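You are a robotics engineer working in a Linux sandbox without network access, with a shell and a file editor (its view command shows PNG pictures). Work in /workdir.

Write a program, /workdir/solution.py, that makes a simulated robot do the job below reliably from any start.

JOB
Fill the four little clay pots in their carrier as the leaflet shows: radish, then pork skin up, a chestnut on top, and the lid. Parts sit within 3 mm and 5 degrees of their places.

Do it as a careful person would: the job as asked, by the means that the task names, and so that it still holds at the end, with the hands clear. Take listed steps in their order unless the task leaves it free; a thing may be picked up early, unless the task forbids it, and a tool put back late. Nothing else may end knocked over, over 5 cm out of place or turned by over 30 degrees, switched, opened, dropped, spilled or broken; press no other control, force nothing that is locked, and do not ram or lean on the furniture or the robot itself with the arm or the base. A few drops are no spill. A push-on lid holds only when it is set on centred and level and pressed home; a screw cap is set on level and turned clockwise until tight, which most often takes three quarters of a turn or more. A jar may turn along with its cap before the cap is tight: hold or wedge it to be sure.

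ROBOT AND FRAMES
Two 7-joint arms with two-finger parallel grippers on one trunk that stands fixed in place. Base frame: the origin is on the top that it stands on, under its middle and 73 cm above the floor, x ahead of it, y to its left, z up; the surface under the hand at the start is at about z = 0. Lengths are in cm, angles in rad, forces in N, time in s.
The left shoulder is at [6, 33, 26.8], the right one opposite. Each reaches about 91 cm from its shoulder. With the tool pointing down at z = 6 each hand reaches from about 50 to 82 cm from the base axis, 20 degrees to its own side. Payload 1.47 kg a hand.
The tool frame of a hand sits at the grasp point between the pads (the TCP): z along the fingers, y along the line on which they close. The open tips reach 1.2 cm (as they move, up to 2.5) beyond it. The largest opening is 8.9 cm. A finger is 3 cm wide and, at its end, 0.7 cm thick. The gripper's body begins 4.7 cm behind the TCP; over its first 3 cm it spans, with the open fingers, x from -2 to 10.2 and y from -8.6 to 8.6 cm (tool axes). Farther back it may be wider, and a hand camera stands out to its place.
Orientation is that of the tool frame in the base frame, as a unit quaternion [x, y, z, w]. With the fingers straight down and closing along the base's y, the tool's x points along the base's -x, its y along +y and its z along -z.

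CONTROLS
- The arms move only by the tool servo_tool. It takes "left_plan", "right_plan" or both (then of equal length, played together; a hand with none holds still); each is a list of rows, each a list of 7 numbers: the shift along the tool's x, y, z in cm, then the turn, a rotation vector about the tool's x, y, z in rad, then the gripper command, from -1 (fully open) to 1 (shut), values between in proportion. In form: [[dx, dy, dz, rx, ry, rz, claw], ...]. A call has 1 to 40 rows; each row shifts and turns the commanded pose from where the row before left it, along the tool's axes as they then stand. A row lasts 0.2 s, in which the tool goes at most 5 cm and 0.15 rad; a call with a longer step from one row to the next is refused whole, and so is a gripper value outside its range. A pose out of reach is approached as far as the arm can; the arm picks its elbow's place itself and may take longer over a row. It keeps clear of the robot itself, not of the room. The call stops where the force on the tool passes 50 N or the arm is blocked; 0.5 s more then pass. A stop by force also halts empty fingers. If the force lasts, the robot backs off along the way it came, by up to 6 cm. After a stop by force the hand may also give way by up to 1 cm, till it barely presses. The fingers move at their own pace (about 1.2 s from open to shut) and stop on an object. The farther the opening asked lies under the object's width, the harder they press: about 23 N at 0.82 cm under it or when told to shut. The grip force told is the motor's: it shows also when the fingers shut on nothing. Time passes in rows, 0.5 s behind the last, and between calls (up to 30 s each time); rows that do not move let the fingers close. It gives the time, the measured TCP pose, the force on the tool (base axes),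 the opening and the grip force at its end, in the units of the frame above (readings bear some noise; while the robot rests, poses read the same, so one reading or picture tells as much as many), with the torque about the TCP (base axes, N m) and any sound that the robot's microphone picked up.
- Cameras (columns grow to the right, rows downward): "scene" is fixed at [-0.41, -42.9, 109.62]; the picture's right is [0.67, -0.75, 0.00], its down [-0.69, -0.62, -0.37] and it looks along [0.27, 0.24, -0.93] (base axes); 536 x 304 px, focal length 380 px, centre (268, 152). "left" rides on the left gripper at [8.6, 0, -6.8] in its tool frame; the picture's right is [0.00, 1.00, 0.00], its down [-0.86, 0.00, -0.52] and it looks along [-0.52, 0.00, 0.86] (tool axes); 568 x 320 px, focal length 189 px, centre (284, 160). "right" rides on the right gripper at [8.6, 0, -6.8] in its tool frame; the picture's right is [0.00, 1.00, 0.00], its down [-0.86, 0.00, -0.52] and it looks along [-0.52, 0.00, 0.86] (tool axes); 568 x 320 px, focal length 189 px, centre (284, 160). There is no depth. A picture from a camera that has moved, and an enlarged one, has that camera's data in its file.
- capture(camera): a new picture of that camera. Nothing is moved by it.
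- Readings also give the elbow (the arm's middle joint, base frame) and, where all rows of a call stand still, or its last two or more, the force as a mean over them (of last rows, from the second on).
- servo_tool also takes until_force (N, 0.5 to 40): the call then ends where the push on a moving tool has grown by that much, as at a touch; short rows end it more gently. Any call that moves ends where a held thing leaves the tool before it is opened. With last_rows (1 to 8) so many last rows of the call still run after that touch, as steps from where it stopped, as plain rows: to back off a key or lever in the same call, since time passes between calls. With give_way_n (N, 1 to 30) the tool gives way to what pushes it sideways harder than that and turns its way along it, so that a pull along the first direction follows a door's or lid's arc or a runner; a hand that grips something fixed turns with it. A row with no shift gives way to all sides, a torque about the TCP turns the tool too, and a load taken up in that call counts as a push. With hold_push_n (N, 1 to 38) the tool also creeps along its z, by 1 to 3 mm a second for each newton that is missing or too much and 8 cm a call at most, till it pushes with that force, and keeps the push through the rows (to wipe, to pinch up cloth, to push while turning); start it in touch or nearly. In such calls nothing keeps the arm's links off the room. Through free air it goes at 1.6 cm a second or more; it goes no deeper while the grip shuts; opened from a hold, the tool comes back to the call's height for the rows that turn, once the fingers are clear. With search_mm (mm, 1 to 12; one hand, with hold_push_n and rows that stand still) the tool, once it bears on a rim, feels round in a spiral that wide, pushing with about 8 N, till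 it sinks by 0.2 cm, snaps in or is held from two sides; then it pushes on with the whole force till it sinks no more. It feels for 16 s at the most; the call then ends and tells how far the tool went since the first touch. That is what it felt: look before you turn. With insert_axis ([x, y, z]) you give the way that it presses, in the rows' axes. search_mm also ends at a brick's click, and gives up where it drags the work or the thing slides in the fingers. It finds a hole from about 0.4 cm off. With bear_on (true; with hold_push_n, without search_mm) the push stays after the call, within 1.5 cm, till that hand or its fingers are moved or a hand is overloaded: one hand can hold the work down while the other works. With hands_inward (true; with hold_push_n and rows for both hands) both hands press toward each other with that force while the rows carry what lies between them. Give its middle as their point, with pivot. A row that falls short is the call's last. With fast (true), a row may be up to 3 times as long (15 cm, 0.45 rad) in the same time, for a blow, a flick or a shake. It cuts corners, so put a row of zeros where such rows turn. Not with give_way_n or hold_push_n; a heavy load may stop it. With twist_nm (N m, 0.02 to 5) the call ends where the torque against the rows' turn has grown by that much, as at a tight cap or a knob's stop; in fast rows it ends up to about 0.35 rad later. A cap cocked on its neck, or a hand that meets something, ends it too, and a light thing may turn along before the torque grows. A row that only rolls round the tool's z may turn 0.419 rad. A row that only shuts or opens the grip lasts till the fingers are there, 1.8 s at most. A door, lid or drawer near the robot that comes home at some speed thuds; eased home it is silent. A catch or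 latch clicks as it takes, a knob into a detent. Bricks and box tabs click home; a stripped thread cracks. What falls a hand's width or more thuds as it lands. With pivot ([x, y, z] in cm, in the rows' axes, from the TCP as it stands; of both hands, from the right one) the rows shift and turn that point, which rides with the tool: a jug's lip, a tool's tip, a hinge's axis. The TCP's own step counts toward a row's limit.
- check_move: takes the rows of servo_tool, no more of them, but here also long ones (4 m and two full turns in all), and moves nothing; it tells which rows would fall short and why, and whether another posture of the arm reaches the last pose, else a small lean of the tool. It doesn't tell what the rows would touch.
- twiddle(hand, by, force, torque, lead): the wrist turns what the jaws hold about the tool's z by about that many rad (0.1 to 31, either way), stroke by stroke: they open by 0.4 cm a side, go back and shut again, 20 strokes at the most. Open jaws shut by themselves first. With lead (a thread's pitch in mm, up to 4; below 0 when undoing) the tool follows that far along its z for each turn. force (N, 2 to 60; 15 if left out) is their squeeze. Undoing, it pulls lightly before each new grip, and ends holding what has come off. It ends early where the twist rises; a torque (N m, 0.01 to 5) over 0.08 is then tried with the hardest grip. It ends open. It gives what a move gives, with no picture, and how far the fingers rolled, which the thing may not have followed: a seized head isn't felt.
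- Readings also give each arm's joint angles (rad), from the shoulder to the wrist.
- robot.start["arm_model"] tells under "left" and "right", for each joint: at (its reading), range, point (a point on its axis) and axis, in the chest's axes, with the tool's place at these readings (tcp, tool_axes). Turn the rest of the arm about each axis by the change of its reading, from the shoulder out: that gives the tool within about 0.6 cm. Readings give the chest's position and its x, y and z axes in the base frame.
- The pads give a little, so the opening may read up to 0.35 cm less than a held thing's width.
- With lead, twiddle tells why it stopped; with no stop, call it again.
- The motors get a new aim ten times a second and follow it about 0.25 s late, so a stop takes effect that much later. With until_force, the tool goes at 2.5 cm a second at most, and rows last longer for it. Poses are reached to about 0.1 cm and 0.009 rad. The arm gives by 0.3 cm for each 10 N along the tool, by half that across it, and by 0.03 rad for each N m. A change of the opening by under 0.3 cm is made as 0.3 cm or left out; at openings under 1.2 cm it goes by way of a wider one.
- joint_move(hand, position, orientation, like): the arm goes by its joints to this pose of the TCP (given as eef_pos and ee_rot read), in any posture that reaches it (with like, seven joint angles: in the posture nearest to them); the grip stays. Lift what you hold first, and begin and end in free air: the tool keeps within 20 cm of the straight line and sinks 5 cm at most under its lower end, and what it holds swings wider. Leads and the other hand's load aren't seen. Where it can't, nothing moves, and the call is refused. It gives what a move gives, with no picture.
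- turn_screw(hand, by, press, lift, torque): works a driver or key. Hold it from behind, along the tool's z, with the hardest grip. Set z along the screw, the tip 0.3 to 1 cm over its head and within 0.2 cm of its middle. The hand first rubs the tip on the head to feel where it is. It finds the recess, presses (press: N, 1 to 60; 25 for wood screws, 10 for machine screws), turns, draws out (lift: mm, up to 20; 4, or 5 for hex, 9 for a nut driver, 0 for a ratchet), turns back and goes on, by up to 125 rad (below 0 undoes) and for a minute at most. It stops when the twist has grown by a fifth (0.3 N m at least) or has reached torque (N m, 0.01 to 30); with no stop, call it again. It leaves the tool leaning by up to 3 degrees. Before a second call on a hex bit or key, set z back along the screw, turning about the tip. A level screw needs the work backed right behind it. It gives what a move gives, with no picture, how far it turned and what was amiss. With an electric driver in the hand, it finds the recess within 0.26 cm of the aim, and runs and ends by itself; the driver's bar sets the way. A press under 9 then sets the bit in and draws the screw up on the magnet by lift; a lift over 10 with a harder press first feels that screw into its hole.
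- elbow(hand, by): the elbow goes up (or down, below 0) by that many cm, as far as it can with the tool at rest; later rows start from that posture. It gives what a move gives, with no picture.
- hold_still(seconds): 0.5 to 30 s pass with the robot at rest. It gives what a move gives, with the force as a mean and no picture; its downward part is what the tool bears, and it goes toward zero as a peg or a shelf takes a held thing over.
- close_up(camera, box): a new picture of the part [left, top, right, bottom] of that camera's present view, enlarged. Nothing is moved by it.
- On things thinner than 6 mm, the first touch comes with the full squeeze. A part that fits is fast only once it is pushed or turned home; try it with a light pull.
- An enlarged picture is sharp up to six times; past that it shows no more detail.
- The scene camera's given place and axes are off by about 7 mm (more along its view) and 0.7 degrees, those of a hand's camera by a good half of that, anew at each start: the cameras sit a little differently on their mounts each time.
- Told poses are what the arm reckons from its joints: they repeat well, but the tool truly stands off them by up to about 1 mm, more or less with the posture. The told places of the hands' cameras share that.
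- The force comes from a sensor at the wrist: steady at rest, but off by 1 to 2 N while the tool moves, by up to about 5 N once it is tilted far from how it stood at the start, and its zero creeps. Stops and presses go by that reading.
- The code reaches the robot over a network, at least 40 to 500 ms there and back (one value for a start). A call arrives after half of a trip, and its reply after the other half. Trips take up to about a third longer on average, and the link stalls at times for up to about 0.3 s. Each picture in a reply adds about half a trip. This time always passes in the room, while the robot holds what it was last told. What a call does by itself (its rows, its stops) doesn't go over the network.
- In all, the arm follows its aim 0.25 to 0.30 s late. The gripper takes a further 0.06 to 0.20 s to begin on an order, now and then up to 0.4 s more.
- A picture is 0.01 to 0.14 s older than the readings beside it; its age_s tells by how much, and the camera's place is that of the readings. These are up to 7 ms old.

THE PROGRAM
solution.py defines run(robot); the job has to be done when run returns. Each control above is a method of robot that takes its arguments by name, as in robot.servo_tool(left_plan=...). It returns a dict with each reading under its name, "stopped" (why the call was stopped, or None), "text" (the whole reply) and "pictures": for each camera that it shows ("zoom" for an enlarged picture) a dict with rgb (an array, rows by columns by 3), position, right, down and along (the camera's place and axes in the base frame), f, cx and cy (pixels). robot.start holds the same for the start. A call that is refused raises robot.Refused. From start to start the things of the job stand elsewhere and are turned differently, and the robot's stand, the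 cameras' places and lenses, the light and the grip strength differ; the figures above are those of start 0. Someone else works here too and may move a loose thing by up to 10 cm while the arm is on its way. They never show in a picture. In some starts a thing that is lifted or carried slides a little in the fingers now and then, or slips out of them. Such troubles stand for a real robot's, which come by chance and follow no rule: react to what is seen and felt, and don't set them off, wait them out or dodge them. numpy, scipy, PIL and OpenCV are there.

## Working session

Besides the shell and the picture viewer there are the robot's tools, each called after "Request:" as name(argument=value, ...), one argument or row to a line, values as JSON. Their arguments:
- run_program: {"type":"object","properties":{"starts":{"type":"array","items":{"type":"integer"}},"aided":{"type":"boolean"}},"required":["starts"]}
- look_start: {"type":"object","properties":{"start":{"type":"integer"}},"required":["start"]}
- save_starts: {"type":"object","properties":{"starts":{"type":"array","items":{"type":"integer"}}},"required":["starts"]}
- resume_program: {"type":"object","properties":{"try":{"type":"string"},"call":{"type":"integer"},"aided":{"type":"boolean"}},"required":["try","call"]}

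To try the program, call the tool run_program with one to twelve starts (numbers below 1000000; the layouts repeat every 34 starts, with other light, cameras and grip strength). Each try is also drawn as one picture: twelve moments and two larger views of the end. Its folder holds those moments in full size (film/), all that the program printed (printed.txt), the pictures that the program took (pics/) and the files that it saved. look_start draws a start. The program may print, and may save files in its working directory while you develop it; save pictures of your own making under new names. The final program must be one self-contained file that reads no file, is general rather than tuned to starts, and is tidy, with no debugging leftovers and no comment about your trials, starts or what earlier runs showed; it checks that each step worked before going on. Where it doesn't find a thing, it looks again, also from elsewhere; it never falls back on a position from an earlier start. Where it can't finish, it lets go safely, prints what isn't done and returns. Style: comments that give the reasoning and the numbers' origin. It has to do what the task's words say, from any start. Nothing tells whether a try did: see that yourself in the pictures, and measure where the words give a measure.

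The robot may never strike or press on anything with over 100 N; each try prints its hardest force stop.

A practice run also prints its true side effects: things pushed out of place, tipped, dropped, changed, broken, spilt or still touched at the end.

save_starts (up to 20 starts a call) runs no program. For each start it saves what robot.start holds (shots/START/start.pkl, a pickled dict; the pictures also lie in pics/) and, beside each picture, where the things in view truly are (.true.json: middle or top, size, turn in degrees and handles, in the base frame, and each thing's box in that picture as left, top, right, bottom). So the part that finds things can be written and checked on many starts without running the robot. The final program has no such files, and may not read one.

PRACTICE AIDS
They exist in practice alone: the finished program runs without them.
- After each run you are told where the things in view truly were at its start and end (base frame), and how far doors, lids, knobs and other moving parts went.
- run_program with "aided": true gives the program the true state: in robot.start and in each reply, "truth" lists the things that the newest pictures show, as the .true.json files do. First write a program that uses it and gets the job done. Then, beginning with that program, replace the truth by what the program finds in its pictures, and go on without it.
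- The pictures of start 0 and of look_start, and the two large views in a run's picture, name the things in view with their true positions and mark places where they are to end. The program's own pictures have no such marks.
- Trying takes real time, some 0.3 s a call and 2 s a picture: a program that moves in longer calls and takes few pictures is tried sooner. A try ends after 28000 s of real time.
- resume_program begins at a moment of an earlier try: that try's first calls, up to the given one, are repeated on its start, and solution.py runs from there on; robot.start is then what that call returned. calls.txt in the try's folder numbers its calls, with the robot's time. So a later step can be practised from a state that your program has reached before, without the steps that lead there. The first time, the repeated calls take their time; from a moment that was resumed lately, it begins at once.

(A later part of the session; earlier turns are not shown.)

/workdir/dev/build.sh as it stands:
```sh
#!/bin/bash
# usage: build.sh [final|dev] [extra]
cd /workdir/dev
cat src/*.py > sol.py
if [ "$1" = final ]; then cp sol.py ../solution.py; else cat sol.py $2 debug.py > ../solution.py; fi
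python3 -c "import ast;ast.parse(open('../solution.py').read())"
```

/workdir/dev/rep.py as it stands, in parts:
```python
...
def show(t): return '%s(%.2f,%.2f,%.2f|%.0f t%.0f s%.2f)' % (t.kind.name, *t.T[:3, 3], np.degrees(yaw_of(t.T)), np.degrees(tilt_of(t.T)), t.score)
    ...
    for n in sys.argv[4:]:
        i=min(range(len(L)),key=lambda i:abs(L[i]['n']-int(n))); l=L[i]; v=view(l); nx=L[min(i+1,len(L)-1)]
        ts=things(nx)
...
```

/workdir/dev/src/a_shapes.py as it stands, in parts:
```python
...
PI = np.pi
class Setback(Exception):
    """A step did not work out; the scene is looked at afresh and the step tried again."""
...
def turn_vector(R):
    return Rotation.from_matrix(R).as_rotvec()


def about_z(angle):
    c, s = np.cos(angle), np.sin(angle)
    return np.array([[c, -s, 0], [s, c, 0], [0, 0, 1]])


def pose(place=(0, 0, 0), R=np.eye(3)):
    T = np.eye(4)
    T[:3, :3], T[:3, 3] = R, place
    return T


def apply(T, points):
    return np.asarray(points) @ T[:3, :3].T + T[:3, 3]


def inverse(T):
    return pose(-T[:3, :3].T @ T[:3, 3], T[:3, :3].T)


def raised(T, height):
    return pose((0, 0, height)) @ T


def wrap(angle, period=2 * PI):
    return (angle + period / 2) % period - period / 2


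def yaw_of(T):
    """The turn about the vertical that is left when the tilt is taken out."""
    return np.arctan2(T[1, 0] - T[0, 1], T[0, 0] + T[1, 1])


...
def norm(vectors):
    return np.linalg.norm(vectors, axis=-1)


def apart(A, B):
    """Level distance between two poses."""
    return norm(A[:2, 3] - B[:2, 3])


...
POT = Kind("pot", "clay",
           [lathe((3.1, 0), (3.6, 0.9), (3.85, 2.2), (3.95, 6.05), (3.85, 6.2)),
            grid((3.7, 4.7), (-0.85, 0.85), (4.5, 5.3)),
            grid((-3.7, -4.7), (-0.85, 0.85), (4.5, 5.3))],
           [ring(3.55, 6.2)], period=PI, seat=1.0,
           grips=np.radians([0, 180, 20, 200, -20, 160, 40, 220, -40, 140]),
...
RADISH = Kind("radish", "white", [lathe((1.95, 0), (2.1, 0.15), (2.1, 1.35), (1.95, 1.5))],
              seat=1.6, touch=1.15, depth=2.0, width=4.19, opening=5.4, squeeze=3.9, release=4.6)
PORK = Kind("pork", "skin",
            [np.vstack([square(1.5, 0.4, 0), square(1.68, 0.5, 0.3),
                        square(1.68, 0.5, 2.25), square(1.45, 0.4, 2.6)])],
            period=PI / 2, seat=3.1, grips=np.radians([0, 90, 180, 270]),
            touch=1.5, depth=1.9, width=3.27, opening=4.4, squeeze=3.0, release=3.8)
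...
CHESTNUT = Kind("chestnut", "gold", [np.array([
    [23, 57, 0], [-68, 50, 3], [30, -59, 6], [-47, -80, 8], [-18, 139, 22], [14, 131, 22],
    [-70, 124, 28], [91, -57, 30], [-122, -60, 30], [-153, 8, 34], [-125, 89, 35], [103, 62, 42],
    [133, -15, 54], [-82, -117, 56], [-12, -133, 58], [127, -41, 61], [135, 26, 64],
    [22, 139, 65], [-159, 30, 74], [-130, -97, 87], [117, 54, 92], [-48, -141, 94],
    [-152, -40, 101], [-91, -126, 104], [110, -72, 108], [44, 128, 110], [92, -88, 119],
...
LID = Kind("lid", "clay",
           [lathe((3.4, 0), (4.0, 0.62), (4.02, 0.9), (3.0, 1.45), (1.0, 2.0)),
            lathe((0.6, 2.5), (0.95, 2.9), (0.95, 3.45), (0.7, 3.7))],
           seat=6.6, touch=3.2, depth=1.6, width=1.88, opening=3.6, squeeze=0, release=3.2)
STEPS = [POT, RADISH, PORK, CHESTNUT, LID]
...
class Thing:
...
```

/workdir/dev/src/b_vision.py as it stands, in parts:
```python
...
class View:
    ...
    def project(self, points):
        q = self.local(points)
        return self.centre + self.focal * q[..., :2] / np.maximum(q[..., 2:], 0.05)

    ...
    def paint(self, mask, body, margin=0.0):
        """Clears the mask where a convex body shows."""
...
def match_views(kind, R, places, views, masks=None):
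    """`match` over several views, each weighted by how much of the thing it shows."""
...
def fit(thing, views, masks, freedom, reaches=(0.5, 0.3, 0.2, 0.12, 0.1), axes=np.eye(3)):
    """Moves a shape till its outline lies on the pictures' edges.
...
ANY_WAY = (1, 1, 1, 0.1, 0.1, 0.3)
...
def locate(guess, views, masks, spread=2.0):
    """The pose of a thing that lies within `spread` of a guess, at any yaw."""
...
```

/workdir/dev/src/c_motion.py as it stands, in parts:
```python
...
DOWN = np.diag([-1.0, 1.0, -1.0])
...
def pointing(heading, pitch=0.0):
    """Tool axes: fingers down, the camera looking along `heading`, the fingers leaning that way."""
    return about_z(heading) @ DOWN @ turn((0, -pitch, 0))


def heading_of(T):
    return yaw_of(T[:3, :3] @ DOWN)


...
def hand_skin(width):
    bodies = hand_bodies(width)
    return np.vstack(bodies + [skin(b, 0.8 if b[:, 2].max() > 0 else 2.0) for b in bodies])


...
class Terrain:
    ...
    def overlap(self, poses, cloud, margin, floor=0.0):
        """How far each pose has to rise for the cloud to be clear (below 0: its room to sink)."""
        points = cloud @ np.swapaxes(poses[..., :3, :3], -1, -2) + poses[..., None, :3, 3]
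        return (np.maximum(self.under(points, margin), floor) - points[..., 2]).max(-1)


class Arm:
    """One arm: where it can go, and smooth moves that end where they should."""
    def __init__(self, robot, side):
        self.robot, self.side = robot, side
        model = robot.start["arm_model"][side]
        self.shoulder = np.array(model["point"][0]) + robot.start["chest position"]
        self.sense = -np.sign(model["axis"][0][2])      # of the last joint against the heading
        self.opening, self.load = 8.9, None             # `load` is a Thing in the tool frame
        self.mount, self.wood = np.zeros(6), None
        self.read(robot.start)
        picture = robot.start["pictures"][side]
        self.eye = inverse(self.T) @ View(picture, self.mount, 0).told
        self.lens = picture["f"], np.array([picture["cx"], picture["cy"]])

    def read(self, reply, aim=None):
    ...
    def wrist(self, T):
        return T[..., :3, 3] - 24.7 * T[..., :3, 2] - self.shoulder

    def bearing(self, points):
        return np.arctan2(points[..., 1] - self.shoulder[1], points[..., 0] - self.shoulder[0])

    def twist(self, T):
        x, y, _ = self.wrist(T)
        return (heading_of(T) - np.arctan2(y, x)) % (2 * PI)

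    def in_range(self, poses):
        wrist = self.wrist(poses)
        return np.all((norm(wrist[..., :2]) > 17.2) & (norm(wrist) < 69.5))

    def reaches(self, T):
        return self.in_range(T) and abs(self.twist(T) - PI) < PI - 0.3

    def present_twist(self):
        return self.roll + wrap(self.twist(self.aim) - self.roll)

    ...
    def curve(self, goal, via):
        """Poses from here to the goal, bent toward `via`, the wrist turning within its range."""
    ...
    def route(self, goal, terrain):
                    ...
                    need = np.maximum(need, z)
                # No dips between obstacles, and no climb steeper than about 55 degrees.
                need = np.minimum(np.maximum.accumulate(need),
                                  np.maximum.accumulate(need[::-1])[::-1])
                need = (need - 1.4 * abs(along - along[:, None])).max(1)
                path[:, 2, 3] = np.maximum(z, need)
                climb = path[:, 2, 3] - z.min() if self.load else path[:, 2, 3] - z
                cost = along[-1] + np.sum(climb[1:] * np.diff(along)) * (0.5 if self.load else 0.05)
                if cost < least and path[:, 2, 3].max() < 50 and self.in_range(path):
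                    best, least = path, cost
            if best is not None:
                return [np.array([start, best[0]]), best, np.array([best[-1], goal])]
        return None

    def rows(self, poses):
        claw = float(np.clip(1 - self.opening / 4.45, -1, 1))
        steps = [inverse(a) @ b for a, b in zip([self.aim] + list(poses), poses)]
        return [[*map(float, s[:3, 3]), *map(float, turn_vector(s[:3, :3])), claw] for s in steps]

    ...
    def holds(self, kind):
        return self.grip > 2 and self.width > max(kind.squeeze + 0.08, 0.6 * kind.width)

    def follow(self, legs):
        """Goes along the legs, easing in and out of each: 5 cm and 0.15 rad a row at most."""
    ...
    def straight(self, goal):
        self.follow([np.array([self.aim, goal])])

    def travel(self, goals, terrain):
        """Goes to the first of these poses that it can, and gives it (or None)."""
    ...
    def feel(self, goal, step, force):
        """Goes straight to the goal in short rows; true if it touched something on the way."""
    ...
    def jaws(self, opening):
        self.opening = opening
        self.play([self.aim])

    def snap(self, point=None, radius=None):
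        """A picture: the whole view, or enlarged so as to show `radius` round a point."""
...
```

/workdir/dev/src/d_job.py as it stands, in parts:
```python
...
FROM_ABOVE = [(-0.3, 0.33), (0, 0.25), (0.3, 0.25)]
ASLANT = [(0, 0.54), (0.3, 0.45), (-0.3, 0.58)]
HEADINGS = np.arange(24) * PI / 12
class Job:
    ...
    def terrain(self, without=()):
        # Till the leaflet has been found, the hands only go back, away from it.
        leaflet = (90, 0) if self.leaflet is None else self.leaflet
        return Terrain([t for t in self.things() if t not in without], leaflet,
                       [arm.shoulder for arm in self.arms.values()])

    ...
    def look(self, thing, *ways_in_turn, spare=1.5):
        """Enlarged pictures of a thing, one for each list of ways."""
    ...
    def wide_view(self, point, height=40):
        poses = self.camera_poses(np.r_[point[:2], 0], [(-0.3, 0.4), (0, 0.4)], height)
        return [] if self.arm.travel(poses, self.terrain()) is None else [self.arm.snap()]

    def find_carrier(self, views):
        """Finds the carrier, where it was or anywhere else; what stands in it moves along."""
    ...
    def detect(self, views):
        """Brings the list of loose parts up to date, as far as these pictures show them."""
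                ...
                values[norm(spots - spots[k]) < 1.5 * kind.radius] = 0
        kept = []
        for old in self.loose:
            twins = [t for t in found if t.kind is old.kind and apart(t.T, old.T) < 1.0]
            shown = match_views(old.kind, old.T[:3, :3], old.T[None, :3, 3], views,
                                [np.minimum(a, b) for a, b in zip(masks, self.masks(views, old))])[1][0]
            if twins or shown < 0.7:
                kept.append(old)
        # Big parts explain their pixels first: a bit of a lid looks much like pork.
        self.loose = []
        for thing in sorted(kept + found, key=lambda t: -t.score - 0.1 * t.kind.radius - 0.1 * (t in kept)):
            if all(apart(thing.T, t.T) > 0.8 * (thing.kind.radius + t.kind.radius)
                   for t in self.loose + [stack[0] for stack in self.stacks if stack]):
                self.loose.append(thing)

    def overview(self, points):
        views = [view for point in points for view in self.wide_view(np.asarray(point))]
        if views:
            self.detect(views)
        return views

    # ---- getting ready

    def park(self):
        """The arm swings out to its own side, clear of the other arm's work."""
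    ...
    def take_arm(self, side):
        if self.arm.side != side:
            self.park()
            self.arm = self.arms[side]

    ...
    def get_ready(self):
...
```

View /workdir/dev/img/t.png

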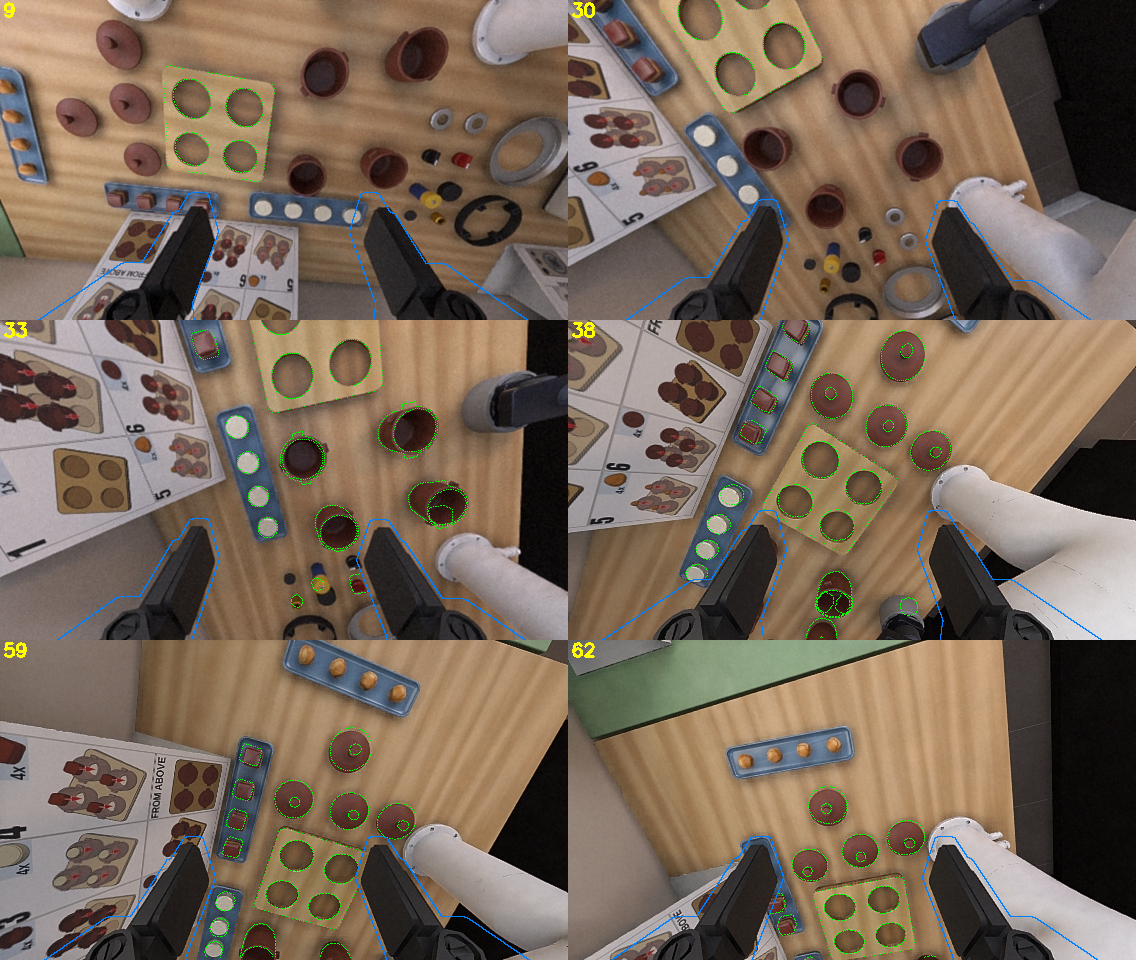

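```bash
cd /workdir/dev/src; python3 - <<'E'
s=open('d_job.py').read()
s=s.replace("""            arm.snap()
            back =""","""            back =""")
s=s.replace("""                       [arm.shoulder for arm in self.arms.values()])""","""                       [arm.shoulder for arm in self.arms.values()] + [(0, 0)])""")
old=s[s.index("        # Big parts explain their pixels first"):s.index("    def overview")]
new='''        # Big parts explain their pixels first: a bit of a lid looks much like pork.
        self.loose = []
        for thing in sorted(kept + found, key=lambda t: -t.score - 0.1 * t.kind.radius - 0.2 * (t in kept)):
            if any(apart(thing.T, t.T) < 0.75 * (thing.kind.radius + t.kind.radius)
                   for t in self.loose + [stack[0] for stack in self.stacks if stack]):
                continue
            if thing not in kept:
                value, _ = match_views(thing.kind, thing.T[:3, :3], thing.T[None, :3, 3], views, masks)
                if value[0] < 0.4:
                    continue
            self.loose.append(thing)
            for view, free in zip(views, masks):
                view.paint(free, apply(thing.T, thing.kind.points), 0.3)

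'''
s=s.replace(old,new)
s+='''
    # ---- one part

    def examine(self, guess):
        """The exact pose of a loose part, from close by."""
        views = self.look(guess, FROM_ABOVE, ASLANT)
        thing = locate(guess, views, self.masks(views, guess))
        print("examine", show(guess), show(thing))
        self.loose.remove(guess)
        if thing.score < 0.45:
            self.mirages.append(guess)
            raise Setback(f"the {guess.kind.name} is not where it seemed to be")
        self.loose.append(thing)
        return thing

    def room(self, T, width, terrain):
        """The widest margin that the hand keeps all round at this pose; 0 if it does not fit."""
        cloud = hand_skin(width)
        return max([0] + [m for m in (0.2, 0.6, 1.4) if terrain.overlap(T, cloud, m) < 0])

    def set_downs(self, held, target, terrain, twist):
        """(cost, hand pose) for each way to put a thing, held like this, on its target."""
        arm, kind = self.arm, held.kind
        ahead = heading_of(inverse(held.T)) + yaw_of(target)
        if kind.period:
            turns = np.arange(0, 2 * PI - 0.1, kind.period)
        else:
            turns = np.r_[HEADINGS, arm.bearing(target[:3, 3]) + twist] - ahead
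        found = []
        for angle in turns:
            T = target @ pose(R=about_z(angle)) @ inverse(held.T)
            room = arm.reaches(T) and self.room(T, kind.release, terrain)
            if room:
                found.append((0.5 * abs(arm.twist(T) - twist) + 0.3 / room, T))
        return sorted(found, key=lambda entry: entry[0])

    def grasps(self, thing, target, ignored):
        """Hand poses for taking a thing such that it can be put on its target, the best first."""
        arm, kind = self.arm, thing.kind
        terrain, at_target = self.terrain([thing]), self.terrain([thing] + ignored)
        headings = yaw_of(thing.T) + kind.grips if len(kind.grips) else HEADINGS
        found = []
        for pitch in (0, 0.3, -0.3, 0.55, -0.55) if kind in (POT, LID) else (0,):
            for heading in headings:
                R = pointing(heading, pitch)
                T = pose(apply(thing.T, (0, 0, kind.touch)) - kind.depth * R[:, 2], R)
                room = arm.reaches(T) and self.room(T, kind.opening, terrain)
                ways = room and self.set_downs(Thing(kind, inverse(T) @ thing.T), target,
                                               at_target, arm.twist(T))
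                if ways:
                    skew = abs(wrap(heading - yaw_of(thing.T), PI)) if kind is POT else 0
                    cost = 0.3 * abs(arm.twist(T) - arm.present_twist()) + 0.3 / room + skew \\
                        + 6 * abs(pitch) + 0.4 * max(0, 20 - norm(arm.wrist(T)[:2]))
                    found.append((cost + ways[0][0], T))
            if len(found) >= 4 and min(cost for cost, _ in found) < 2.5:
                break
        return [T for _, T in sorted(found, key=lambda entry: entry[0])]

    def pick(self, thing, grasps):
        arm, kind = self.arm, thing.kind
        arm.opening = kind.opening
        rise = thing.T[2, 3] + kind.height + 3.5
        hovers = [raised(T, rise - T[2, 3]) for T in grasps]
        hover = arm.travel(hovers, self.terrain())
        if hover is None:
            raise Setback(f"found no way to take the {kind.name}")
        grasp = next(T for T, above in zip(grasps, hovers) if above is hover)
        if abs(arm.width - kind.opening) > 0.3:
            arm.jaws(kind.opening)
        if arm.feel(grasp, 0.5, 4):
            arm.straight(hover)
            raise Setback(f"the fingers met something on their way to the {kind.name}")
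        arm.jaws(kind.squeeze)
        print("gripped", kind.name, arm.width, arm.grip, "at", np.round(arm.T[:3, 3], 2))
        if not arm.holds(kind) or abs(arm.width - kind.width) > 0.35:
            arm.jaws(kind.opening)
            arm.straight(hover)
            raise Setback(f"the fingers did not get hold of the {kind.name}")
        self.loose.remove(thing)
        held = inverse(arm.T) @ thing.T
        held[1, 3] -= apply(held, (0, 0, kind.touch))[1] * (kind is not CHESTNUT)    # the jaws centre it
        arm.load = Thing(kind, held)

    def check_load(self, view):
        """Measures how the load sits in the fingers: it may have slid along the pads or swung."""
        arm, load = self.arm, self.arm.load
        guess = Thing(load.kind, arm.T @ load.T)
        freedom = (0.5, 0.03, 0.5, 0.01, 0.15, 0.05 if load.kind in (POT, CHESTNUT) else 0.01)
        seen = fit(guess, [view], [view.free], freedom, (0.3, 0.2, 0.12, 0.1), arm.T[:3, :3])
        T = inverse(arm.T) @ seen.T
        print("held", load.kind.name, "shift", np.round(Thing(load.kind, T).middle - load.middle, 2),
              "turn", np.round(np.degrees(turn_vector(T[:3, :3] @ load.T[:3, :3].T)), 1), "score %.2f" % seen.score)
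        if seen.score > 0.4:
            arm.load = Thing(load.kind, T)

    def levelled(self, load):
        """Food settles flat by itself, and the fingers must go into the pot upright."""
        if load.kind in (POT, LID):
            return load
        R = DOWN @ about_z(yaw_of(DOWN @ load.T[:3, :3]))
        return Thing(load.kind, pose(load.middle - R @ load.kind.middle, R))

    def put(self, recess):
        arm, kind = self.arm, self.arm.load.kind
        stack, target = self.stacks[recess], self.target(kind, recess)
        terrain = self.terrain()
        top = max([2.0] + [t.T[2, 3] + t.kind.height for t in stack])

        def ways():
            found = self.set_downs(self.levelled(arm.load), target, self.terrain(stack), arm.present_twist())
            return [T for _, T in found]

        rise = top + 0.65 - kind.seat
        if arm.travel([raised(T, rise) for T in ways()], terrain) is None:
            raise Setback(f"found no way to bring the {kind.name} to its place")
        view = arm.snap(apply(arm.T, arm.load.middle), kind.radius + 1.5 if kind in (POT, LID) else 5)
        self.check_load(view)
        goal = ways()[0]
        if kind is RADISH:
            arm.feel(raised(goal, 6.65 - (goal[2, 3] - 2.39)), 0.3, 3)
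        elif kind in (PORK, CHESTNUT):
            arm.feel(raised(goal, rise), 0.3, 3)
            print("touch", arm.feel(raised(goal, 0.12), 0.25, 3), np.round(arm.T[:3, 3] - goal[:3, 3], 2))
        else:
            arm.feel(raised(goal, rise - 0.3), 0.3, 3)
            print("touch", arm.feel(raised(goal, -0.5), 0.12, 3), np.round(arm.T[:3, 3] - goal[:3, 3], 2))
        arm.load = None
        arm.jaws(kind.release)
        arm.straight(raised(arm.aim, max(top, kind.seat + kind.height) + 4 - arm.aim[2, 3]))
        return Thing(kind, goal @ inverse(goal) @ target)

    def measure_pot(self, recess, views=None):
        stack = self.stacks[recess]
        views = views or self.look(stack[0], FROM_ABOVE)
        pot = fit(stack[0], views, self.masks(views, stack[0]), (1, 1, 0.1, 0.004, 0.004, 0.1))
        print("pot", show(stack[0]), show(pot))
        if pot.score < 0.4:
            raise Setback("a pot is not where it was")
        stack[0].T = pot.T
        self.measured.add((self.arm.side, recess))

    def verify(self, guess, recess):
        kind, stack = guess.kind, self.stacks[recess]
        self.loose.append(guess)
        if kind in (POT, LID):
            views = self.look(guess, ASLANT, FROM_ABOVE)
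        else:
            views = self.look(Thing(POT, raised(stack[0].T, 2)), FROM_ABOVE, spare=1)
            self.measure_pot(recess, views)
        masks = self.masks(views, guess)
        thing = locate(guess, views, masks, 1.4)
        if kind in (POT, LID):
            thing = fit(thing, views, masks, ANY_WAY, (0.3, 0.2, 0.12, 0.1))
        target = self.target(kind, recess)
        off = inverse(target) @ thing.T
        print("placed", show(thing), "off", np.round(off[:3, 3], 2), "yaw %.1f" % np.degrees(wrap(yaw_of(off), kind.period or 1e-9)))
        self.loose.remove(guess)
        stack.append(thing)
        if kind is POT:
            self.measured.add((self.arm.side, recess))

    def next_kind(self):
        level = min(len(stack) for stack in self.stacks)
        return STEPS[level] if level < len(STEPS) else None

    def choose(self, kind):
        centre = self.carrier.T
        found = [t for t in self.loose if t.kind is kind
                 and not any(m.kind is kind and apart(m.T, t.T) < 1 for m in self.mirages)]
        found = sorted(found, key=lambda t: -t.score + 0.01 * norm(t.T[:2, 3] - self.arm.shoulder[:2]))
        found = found[:sum(len(stack) == STEPS.index(kind) for stack in self.stacks)]
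        return min(found, key=lambda t: apart(t.T, centre), default=None)

    def place_next(self):
        kind = self.next_kind()
        self.take_arm("left" if kind in (POT, RADISH) else "right")
        guess = self.choose(kind)
        centre = self.carrier.T[:2, 3]
        views = self.wide_view(centre if guess is None else (centre + guess.T[:2, 3]) / 2, 34)
        self.find_carrier(views)
        self.detect(views)
        guess = self.choose(kind)
        if guess is None:
            raise Setback(f"no {kind.name} is in sight")
        # The farthest recess first, so that nothing is carried over finished work.
        recess = max((i for i, stack in enumerate(self.stacks) if len(stack) == STEPS.index(kind)),
                     key=lambda i: apart(self.target(kind, i), guess.T))
        if kind is not POT and (self.arm.side, recess) not in self.measured:
            self.measure_pot(recess)
        thing = self.examine(guess)
        self.pick(thing, self.grasps(thing, self.target(kind, recess), self.stacks[recess]))
        self.verify(self.put(recess), recess)


def run(robot):
    job = Job(robot)
    job.get_ready()
    setbacks = 0
    while job.next_kind() and setbacks < 4:
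        try:
            print("==", job.next_kind().name, robot.n, robot.time)
            job.place_next()
        except Setback as setback:
            print("SETBACK", robot.n, setback)
            setbacks += 1
    job.park()
    print("done", [len(s) for s in job.stacks], "setbacks", setbacks, "time", robot.time)
'''
open('d_job.py','w').write(s)
s=open('c_motion.py').read()
s=s.replace("(norm(wrist[..., :2]) > 17.2)","(norm(wrist[..., :2]) > 16.0)")
s=s.replace("""                if cost < least and path""","""                cost += 3 * np.sum(np.maximum(19 - norm(self.wrist(path)[1:, :2]), 0) * np.diff(along))
                if cost < least and path""")
open('c_motion.py','w').write(s)
E
../build.sh dev
```

```text
(no output)
```

Request:
run_program(
  starts=[1],
  aided=true,
)

```text
start 1: the program ran to its end; ended at 251 s after 196 calls; force stops 0; side effects: none; picture: runs/016_start1/film.png
truly, at the start (base frame, cm): bamboo carrier middle [28.2, -9.5, 1.0], turned -93.0 degrees; radish round middle [48.0, 23.3, 1.3], turned -90.0 degrees; braised pork square middle [47.2, -11.1, 1.8], turned -85.0 degrees; glazed chestnut middle [23.9, -53.5, 1.4], turned -91.0 degrees; little clay lid middle [20.6, -27.7, 1.9], turned -87.0 degrees; little clay pot middle [24.6, 23.6, 3.1], turned -164.0 degrees; radish round middle [48.0, 16.1, 1.3], turned -90.0 degrees; braised pork square middle [47.3, -17.7, 1.8], turned -95.0 degrees; glazed chestnut middle [29.8, -53.7, 1.4], turned -41.0 degrees; little clay lid middle [25.2, -40.0, 1.9], turned -11.0 degrees; little clay pot middle [37.2, 9.3, 3.1], turned -1.0 degrees; radish round middle [48.0, 8.9, 1.3], turned -90.0 degrees; braised pork square middle [47.4, -24.3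, 1.8], turned -87.0 degrees; glazed chestnut middle [35.8, -53.7, 1.4], turned 9.0 degrees; little clay lid middle [36.9, -27.0, 1.9], turned -87.0 degrees; little clay pot middle [37.3, 20.0, 3.1], turned 11.0 degrees
truly, at the end (base frame, cm): bamboo carrier middle [28.2, -9.8, 1.0], turned -93.0 degrees; little clay pot middle [33.3, -13.9, 5.3], turned 3.0 degrees; radish round middle [48.0, 23.3, 1.3], turned -90.0 degrees; braised pork square middle [47.2, -11.1, 1.8], turned -85.0 degrees; glazed chestnut middle [23.9, -53.5, 1.4], turned -91.0 degrees; little clay lid middle [20.6, -27.7, 1.9], turned -87.0 degrees; little clay pot middle [24.6, 23.6, 3.1], turned -164.0 degrees; radish round middle [48.0, 16.1, 1.3], turned -90.0 degrees; braised pork square middle [47.3, -17.7, 1.8], turned -95.0 degrees; glazed chestnut middle [29.8, -53.7, 1.4], turned -41.0 degrees; little clay lid middle [25.2, -40.0, 1.9], turned -11.0 degrees; little clay pot middle [22.8, -14.9, 4.1], turned -5.0 degrees; radish round middle [48.0, 8.9, 1.3], turned -90.0 degrees; braised pork square middle [47.4, -24.3, 1.8], turned -87.0 degrees; glazed chestnut middle [35.8, -53.7, 1.4], turned 9.0 degrees; little clay lid middle [36.9, -27.0, 1.9], turned -87.0 degrees
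<run_path>.Setback: could not park the left arm | real 294 s
```

```bash
cd /workdir; cat runs/016_start1/log.txt | cut -c1-220
```

```text
carrier [ 27.75  -9.9  -92.86   1.76]
leaflet [52.98 -9.92  1.48]
mount left [ 1.577e-01  2.068e-01  4.373e-01 -1.000e-04  1.800e-03 -5.200e-03] [28.17 -9.67] -93.11163243895061 0.9853862212943633
mount right [ 0.3032 -0.1684 -0.0041  0.001   0.0012  0.0065] [28.18 -9.6 ] -93.13932850212038 0.9831460674157303
== pot 60 85.8
examine pot(25.00,8.58,0.00|-93 t0 s0.81) pot(25.29,8.55,0.12|-92 t0 s0.64)
SETBACK 75 the fingers met something on their way to the pot
== pot 75 109.2
examine pot(25.29,8.55,0.12|-92 t0 s0.64) pot(25.27,8.55,0.13|-60 t0 s0.63)
gripped pot 7.85 27.4 at [25.25  8.53  5.7 ]
held pot shift [-0.02  0.01 -0.01] turn [ 0.  -0.1  0.2] score 0.54
touch True [0.15 0.02 1.8 ]
placed pot(33.21,-14.07,0.92|2 t1 s0.54) off [-1.01  0.06 -0.08] yaw -85.1
== pot 101 138.3
carrier [ 28.13 -10.15 -91.71   1.74]
examine pot(37.00,9.08,0.00|-93 t0 s0.83) pot(37.20,9.18,0.19|-75 t0 s0.69)
SETBACK 114 the fingers met something on their way to the pot
== pot 114 154.2
examine pot(37.20,9.18,0.19|-75 t0 s0.69) pot(37.19,9.17,0.16|91 t0 s0.69)
gripped pot 7.85 27.5 at [37.18  9.19  5.72]
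held pot shift [-0.11 -0.03  0.11] turn [-0.1 -0.1 -0. ] score 0.77
touch True [0.05 0.03 0.05]
placed pot(22.71,-15.05,1.01|-5 t0 s0.71) off [0.09 0.04 0.01] yaw 87.9
== pot 140 185.8
examine pot(37.50,20.08,0.00|-93 t0 s0.81) pot(37.28,19.88,0.19|-60 t0 s0.68)
SETBACK 153 the fingers met something on their way to the pot
== pot 153 201.2
examine pot(37.28,19.88,0.19|-60 t0 s0.68) pot(37.29,19.87,0.16|-46 t0 s0.77)
gripped pot 7.88 27.4 at [37.34 19.88  5.68]
held pot shift [ 0.01 -0.    0.05] turn [-0.2  0.1  0.2] score 0.83
touch True [0.   0.01 0.17]
placed pot(23.22,-4.69,1.09|-82 t1 s0.58) off [0.12 0.03 0.09] yaw 11.0
== pot 179 232.4
   CHECK 183 left hand would fall short: row 14 (row 14: the arm would meet the robot's body; short by 3.0 cm and 0.052 rad; another posture of the arm reaches the last pose)
examine pot(24.50,23.58,0.00|-93 t0 s0.84) pot(24.59,23.46,0.20|16 t0 s0.69)
gripped pot 0.0 18.2 at [24.53 23.49 10.16]
SETBACK 195 the fingers did not get hold of the pot
   CHECK 196 left hand would fall short: row 7 (row 7: the arm would meet the robot's body; short by 3.7 cm and 0.157 rad; another posture of the arm reaches the last pose)
Traceback (most recent call last):
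  File "solution.py", line 1370, in run
    try: _run(_Spy(robot))
         ~~~~^^^^^^^^^^^^^
  File "solution.py", line 1332, in run
    job.park()
    ~~~~~~~~^^
  File "solution.py", line 1075, in park
    raise Setback(f"could not park the {arm.side} arm")
<run_path>.Setback: could not park the left arm
```

View /workdir/runs/016_start1/film.png

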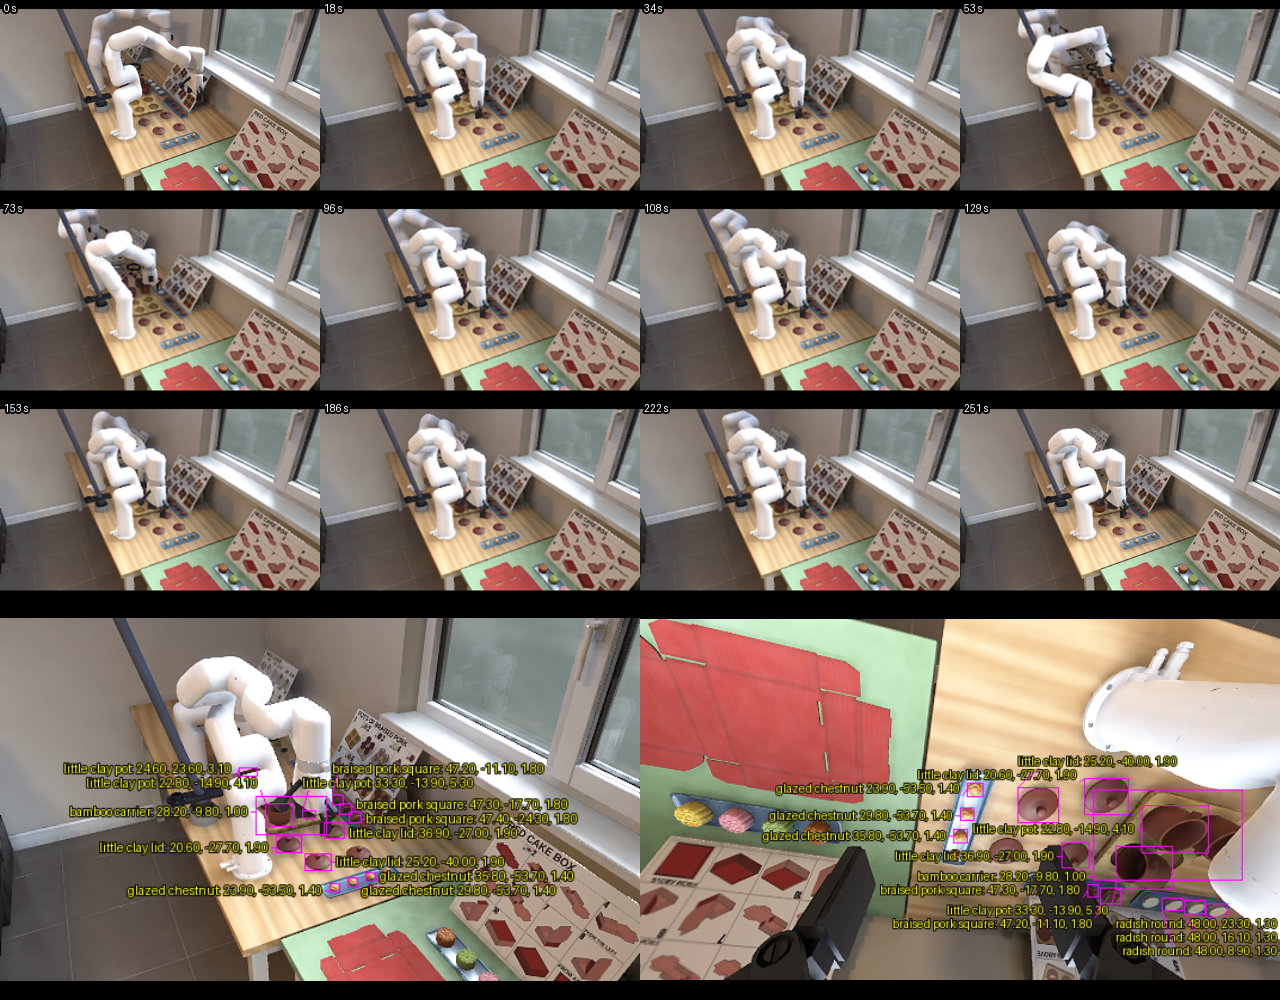

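```bash
cd /workdir; python3 - <<'E'
import sys; sys.path.insert(0,'dev')
from rep import *
L=load(16); print([(l['n'],'W' if l['point'] is None else 'z') for l in L if l['n']>59])
E
python3 dev/rep.py 16 2 1 66 69 108 111 92 98 133 136
```

```text
[(60, 'W'), (65, 'W'), (68, 'z'), (71, 'z'), (78, 'W'), (81, 'z'), (84, 'z'), (91, 'z'), (98, 'z'), (101, 'z'), (104, 'W'), (107, 'z'), (110, 'z'), (117, 'W'), (120, 'z'), (123, 'z'), (130, 'z'), (137, 'z'), (140, 'z'), (143, 'W'), (146, 'z'), (149, 'z'), (156, 'W'), (159, 'z'), (162, 'z'), (169, 'z'), (176, 'z'), (179, 'z'), (182, 'W'), (186, 'z'), (189, 'z')]Traceback (most recent call last):
  File "/workdir/dev/rep.py", line 38, in <module>
    im=draw(v,ts); cv2.putText(im,str(l['n']),(3,16),0,0.6,(0,255,255),2); ims.append(im)
  File "/workdir/dev/rep.py", line 24, in draw
    for u in v.project(apply(t.T,p)): im[int(round(u[1])),int(round(u[0]))]=col
                                      ~~^^^^^^^^^^^^^^^^^^^^^^^^^^^^^^^^^^^
IndexError: index 349 is out of bounds for axis 0 with size 320
```

View /workdir/dev/img/t.png

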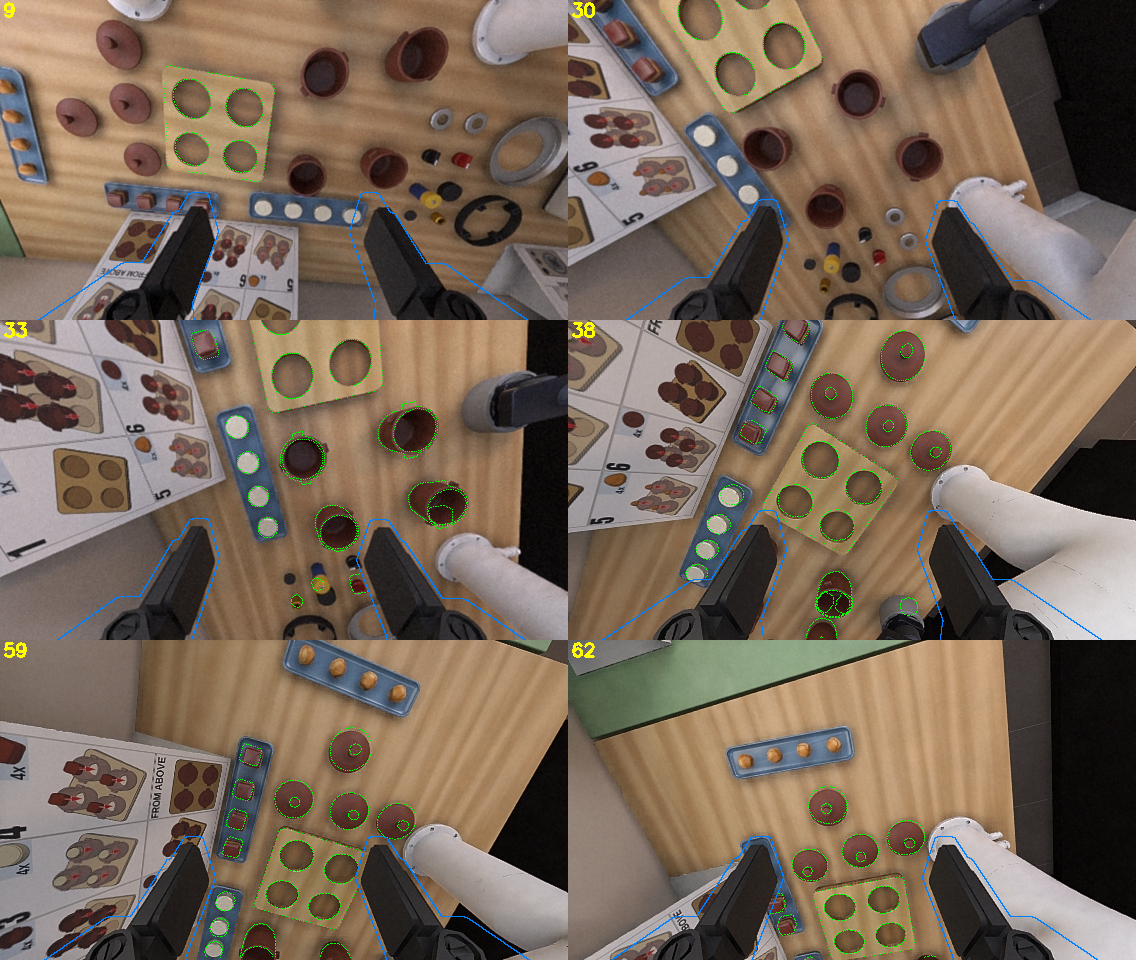

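```bash
cd /workdir; python3 - <<'E'
s=open('dev/rep.py').read()
s=s.replace("for u in v.project(apply(t.T,p)): im[int(round(u[1])),int(round(u[0]))]=col","for u in v.project(apply(t.T,p)): cv2.circle(im,(int(round(u[0])),int(round(u[1]))),int(v.focal>200),col,-1)")
s=s.replace("nx=L[min(i+1,len(L)-1)]","nx=L[min(i+2,len(L)-1)]")
open('dev/rep.py','w').write(s)
E
rm dev/img/t.png; python3 dev/rep.py 16 2 1 68 71 107 110 137 140
```

```text
(no output)
```

View /workdir/dev/img/t.png

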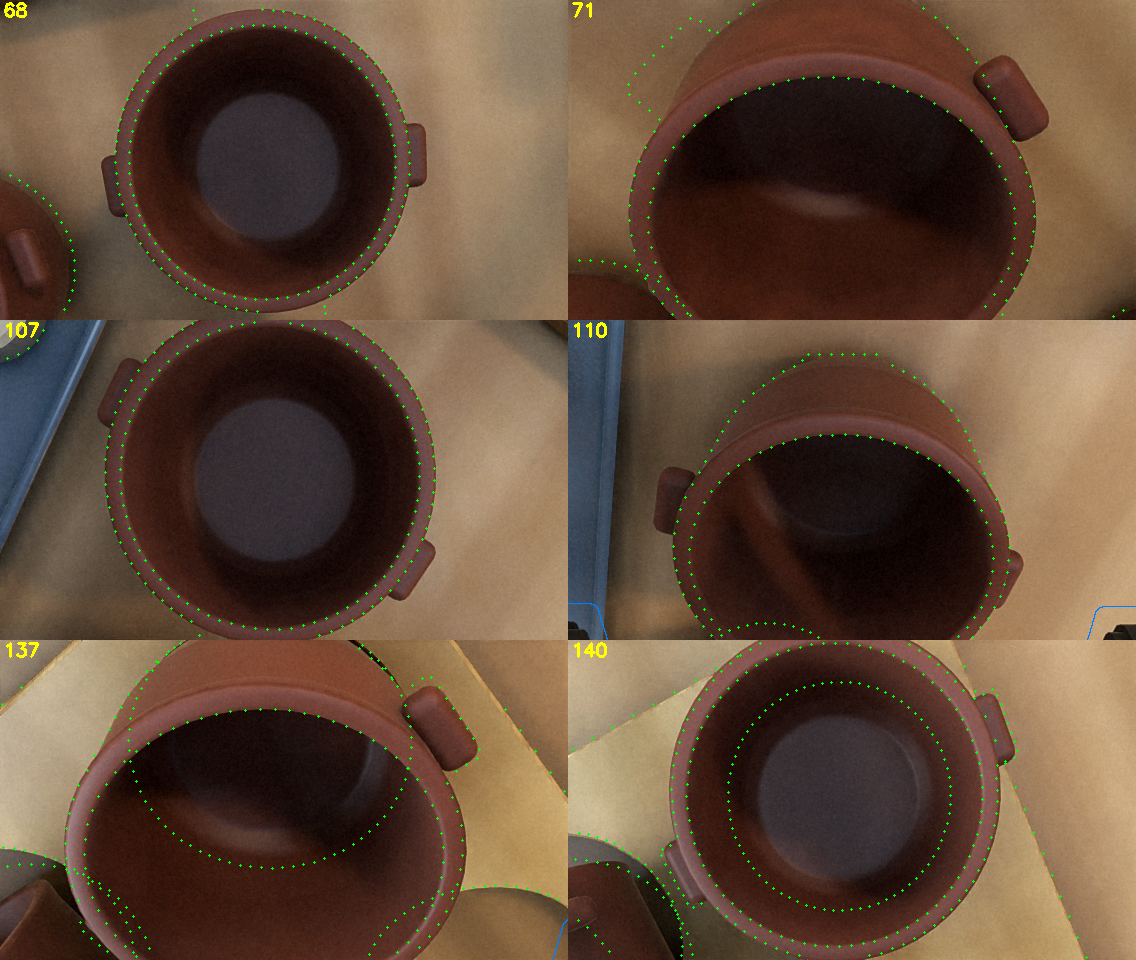

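```bash
cd /workdir; cat > dev/exp_post.py <<'E'


def run(robot):
    arm=Arm(robot._r if 0 else robot,'left'); st=robot.start
    print(st['left_joint angles'],st['left_elbow'],st['left_eef_pos'],heading_of(arm.T))
    def chk(tag):
        out=[]
        for h in (0.28,0.28+PI/2,0.28+PI,0.28+1.5*PI):
            for pitch in (0,0.3):
                g=pose((24.6,23.5,5.6),pointing(h,pitch))
                c=arm.curve(raised(g,7),(arm.aim[:2,3]+g[:2,3])/2)
                poses=list(c[::-6][::-1])+[g]
                r=robot.check_move(left_plan=arm.rows(poses)); out.append('%.1f/%.1f:%s'%(h,pitch,'ok' if 'every row' in r['text'] else r['text'][28:100]))
        print(tag,*out,sep='\n  ')
    chk('now')
    r=robot.elbow(hand='left',by=20); print(r['left_joint angles'],r['left_elbow']); arm.read(r)
    chk('elbow up')
E
python3 - <<'E'
s=open('/workdir/dev/src/c_motion.py').read()
s=s.replace('''        model = robot.start["arm_model"][side]''','''        model = robot.start.get("arm_model", {side: dict(point=[[6, 33 if side == "left" else -33, 0]], axis=[[0, 0, -1 if side == "left" else 1]])})[side]''')
open('/tmp/c.py','w').write(s)
E
cat dev/src/a_shapes.py dev/src/b_vision.py /tmp/c.py dev/exp_post.py | sed 's/^        picture = robot.start\["pictures"\]\[side\]/        return/' > solution.py
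```

```text
(no output)
```

Request:
resume_program(
  try="016_start1",
  call=188,
)

```text
start 1: the program ran to its end; ended at 245 s after 17 calls; force stops 0; side effects: none; picture: runs/017_start1/film.png
truly, at the start (base frame, cm): bamboo carrier middle [28.2, -9.5, 1.0], turned -93.0 degrees; radish round middle [48.0, 23.3, 1.3], turned -90.0 degrees; braised pork square middle [47.2, -11.1, 1.8], turned -85.0 degrees; glazed chestnut middle [23.9, -53.5, 1.4], turned -91.0 degrees; little clay lid middle [20.6, -27.7, 1.9], turned -87.0 degrees; little clay pot middle [24.6, 23.6, 3.1], turned -164.0 degrees; radish round middle [48.0, 16.1, 1.3], turned -90.0 degrees; braised pork square middle [47.3, -17.7, 1.8], turned -95.0 degrees; glazed chestnut middle [29.8, -53.7, 1.4], turned -41.0 degrees; little clay lid middle [25.2, -40.0, 1.9], turned -11.0 degrees; little clay pot middle [37.2, 9.3, 3.1], turned -1.0 degrees; radish round middle [48.0, 8.9, 1.3], turned -90.0 degrees; braised pork square middle [47.4, -24.3, 1.8], turned -87.0 degrees; glazed chestnut middle [35.8, -53.7, 1.4], turned 9.0 degrees; little clay lid middle [36.9, -27.0, 1.9], turned -87.0 degrees; little clay pot middle [37.3, 20.0, 3.1], turned 11.0 degrees
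truly, at the end (base frame, cm): bamboo carrier middle [28.2, -9.8, 1.0], turned -93.0 degrees; little clay pot middle [33.3, -13.9, 5.3], turned 3.0 degrees; radish round middle [48.0, 23.3, 1.3], turned -90.0 degrees; braised pork square middle [47.2, -11.1, 1.8], turned -85.0 degrees; glazed chestnut middle [23.9, -53.5, 1.4], turned -91.0 degrees; little clay lid middle [20.6, -27.7, 1.9], turned -87.0 degrees; little clay pot middle [24.6, 23.6, 3.1], turned -164.0 degrees; radish round middle [48.0, 16.1, 1.3], turned -90.0 degrees; braised pork square middle [47.3, -17.7, 1.8], turned -95.0 degrees; glazed chestnut middle [29.8, -53.7, 1.4], turned -41.0 degrees; little clay lid middle [25.2, -40.0, 1.9], turned -11.0 degrees; little clay pot middle [22.8, -14.9, 4.1], turned -5.0 degrees; radish round middle [48.0, 8.9, 1.3], turned -90.0 degrees; braised pork square middle [47.4, -24.3, 1.8], turned -87.0 degrees; glazed chestnut middle [35.8, -53.7, 1.4], turned 9.0 degrees; little clay lid middle [36.9, -27.0, 1.9], turned -87.0 degrees
[-1.473, 1.883, 2.007, 2.944, -1.203, 1.96, -0.887] [13.5, 60.99, 19.89] [24.4, 23.63, 10.85] 0.7814315732579351
now
  0.3/0.0:row 3 (row 3: the arm would meet the robot's body; short by 4.7 cm and 0
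  0.3/0.3:row 2, 3 (row 2: the arm would meet the robot's body; short by 1.1 cm an
  1.9/0.0:row 4 (row 4: the arm would meet the robot's body; short by 5.7 cm and 0
  1.9/0.3:ok
  3.4/0.0:row 8 (row 8: the arm would meet the robot's body; short by 6.0 cm and 0
  3.4/0.3:ok
  5.0/0.0:row 11 (row 11: the arm would meet the robot's body; short by 5.8 cm and
  5.0/0.3:row 9, 10, 11 (row 9: the arm would meet the robot's body; short by 0.1 
[-1.475, 1.883, 2.007, 2.944, -1.203, 1.96, -0.887] [13.5, 60.99, 19.89]
elbow up
  0.3/0.0:row 3 (row 3: the arm would meet the robot's body; short by 4.7 cm and 0
  0.3/0.3:row 2, 3 (row 2: the arm would meet the robot's body; short by 1.2 cm an
  1.9/0.0:row 4 (row 4: the arm would meet the robot's body; short by 5.7 cm and 0
  1.9/0.3:ok
  3.4/0.0:row 8 (row 8: the arm would meet the robot's body; short by 6.0 cm and 0
  3.4/0.3:ok
  5.0/0.0:row 11 (row 11: the arm would meet the robot's body; short by 6.0 cm and
  5.0/0.3:row 9, 10, 11 (row 9: the arm would meet the robot's body; short by 0.1
```

```bash
cd /workdir; cat > dev/exp_post.py <<'E'


def run(robot):
    job=Job(robot); arm=job.arm=job.arms['right']
    def J(tag): r=robot.last; print(tag,np.round(arm.T[:3,3],1),np.round(r['right_joint angles'],2),np.round(r['right_elbow']))
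    def go(T):
        c=arm.curve(T,(arm.aim[:2,3]+T[:2,3])/2)
        try: arm.follow([c])
        except Setback as e: print(e)
    def at(r,z,tw,pitch=0,b=-1.2): return pose(arm.shoulder*(1,1,0)+about_z(b)@(r,0,z),pointing(b+tw,pitch))
    go(at(35,25,1.5)); J('out')
    go(at(35,12,PI)); J('out')
    for r in (28,24,22,20,18,17):
        go(at(r,12,PI)); go(at(r,6.5,PI)); J('r%d'%r)
    go(at(17,15,PI)); J('up'); go(at(35,20,PI)); J('out')
    go(at(45,20,PI)); J('out')
    arm.read(robot.elbow(hand='right',by=20)); J('elbow')
    for tw in (1.0,0.6,0.3,1.0,PI,5.3,5.7,6.0,PI): go(at(35,15,tw)); J('tw%.1f'%tw)
    arm.read(robot.elbow(hand='right',by=20)); J('elbow')
    arm.jaws(0)
    for dy in (0,0.6,0.9,1.2,1.5,2.0,3.0,4.2,4.8,6):
        T=pose((26.85,-53.6+dy,4.6),pointing(PI/2)); go(raised(T,3 if dy==0 else 0)); go(T)
        t=arm.feel(raised(T,-2.5),0.1,2.5); print('probe',dy,t,np.round(arm.T[:3,3],2),'tip %.2f'%(arm.T[2,3]-2.45)); arm.straight(T)
    go(raised(arm.aim,8)); T=pose((47.3,-17.7,3.9),pointing(np.radians(265))); go(raised(T,8)); arm.jaws(4.6); arm.straight(T)
    for w in (3.3,3.0,2.7,2.4,0): arm.jaws(w); print('pork',w,arm.width,arm.grip)
    arm.jaws(4.6); arm.straight(raised(T,6)); arm.jaws(8.9); arm.snap(np.array([47.3,-17.7,1.8]),3.5); print(robot.last['text'][-600:]); print('end')
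E
dev/build.sh dev exp_post.py
```

```text
(no output)
```

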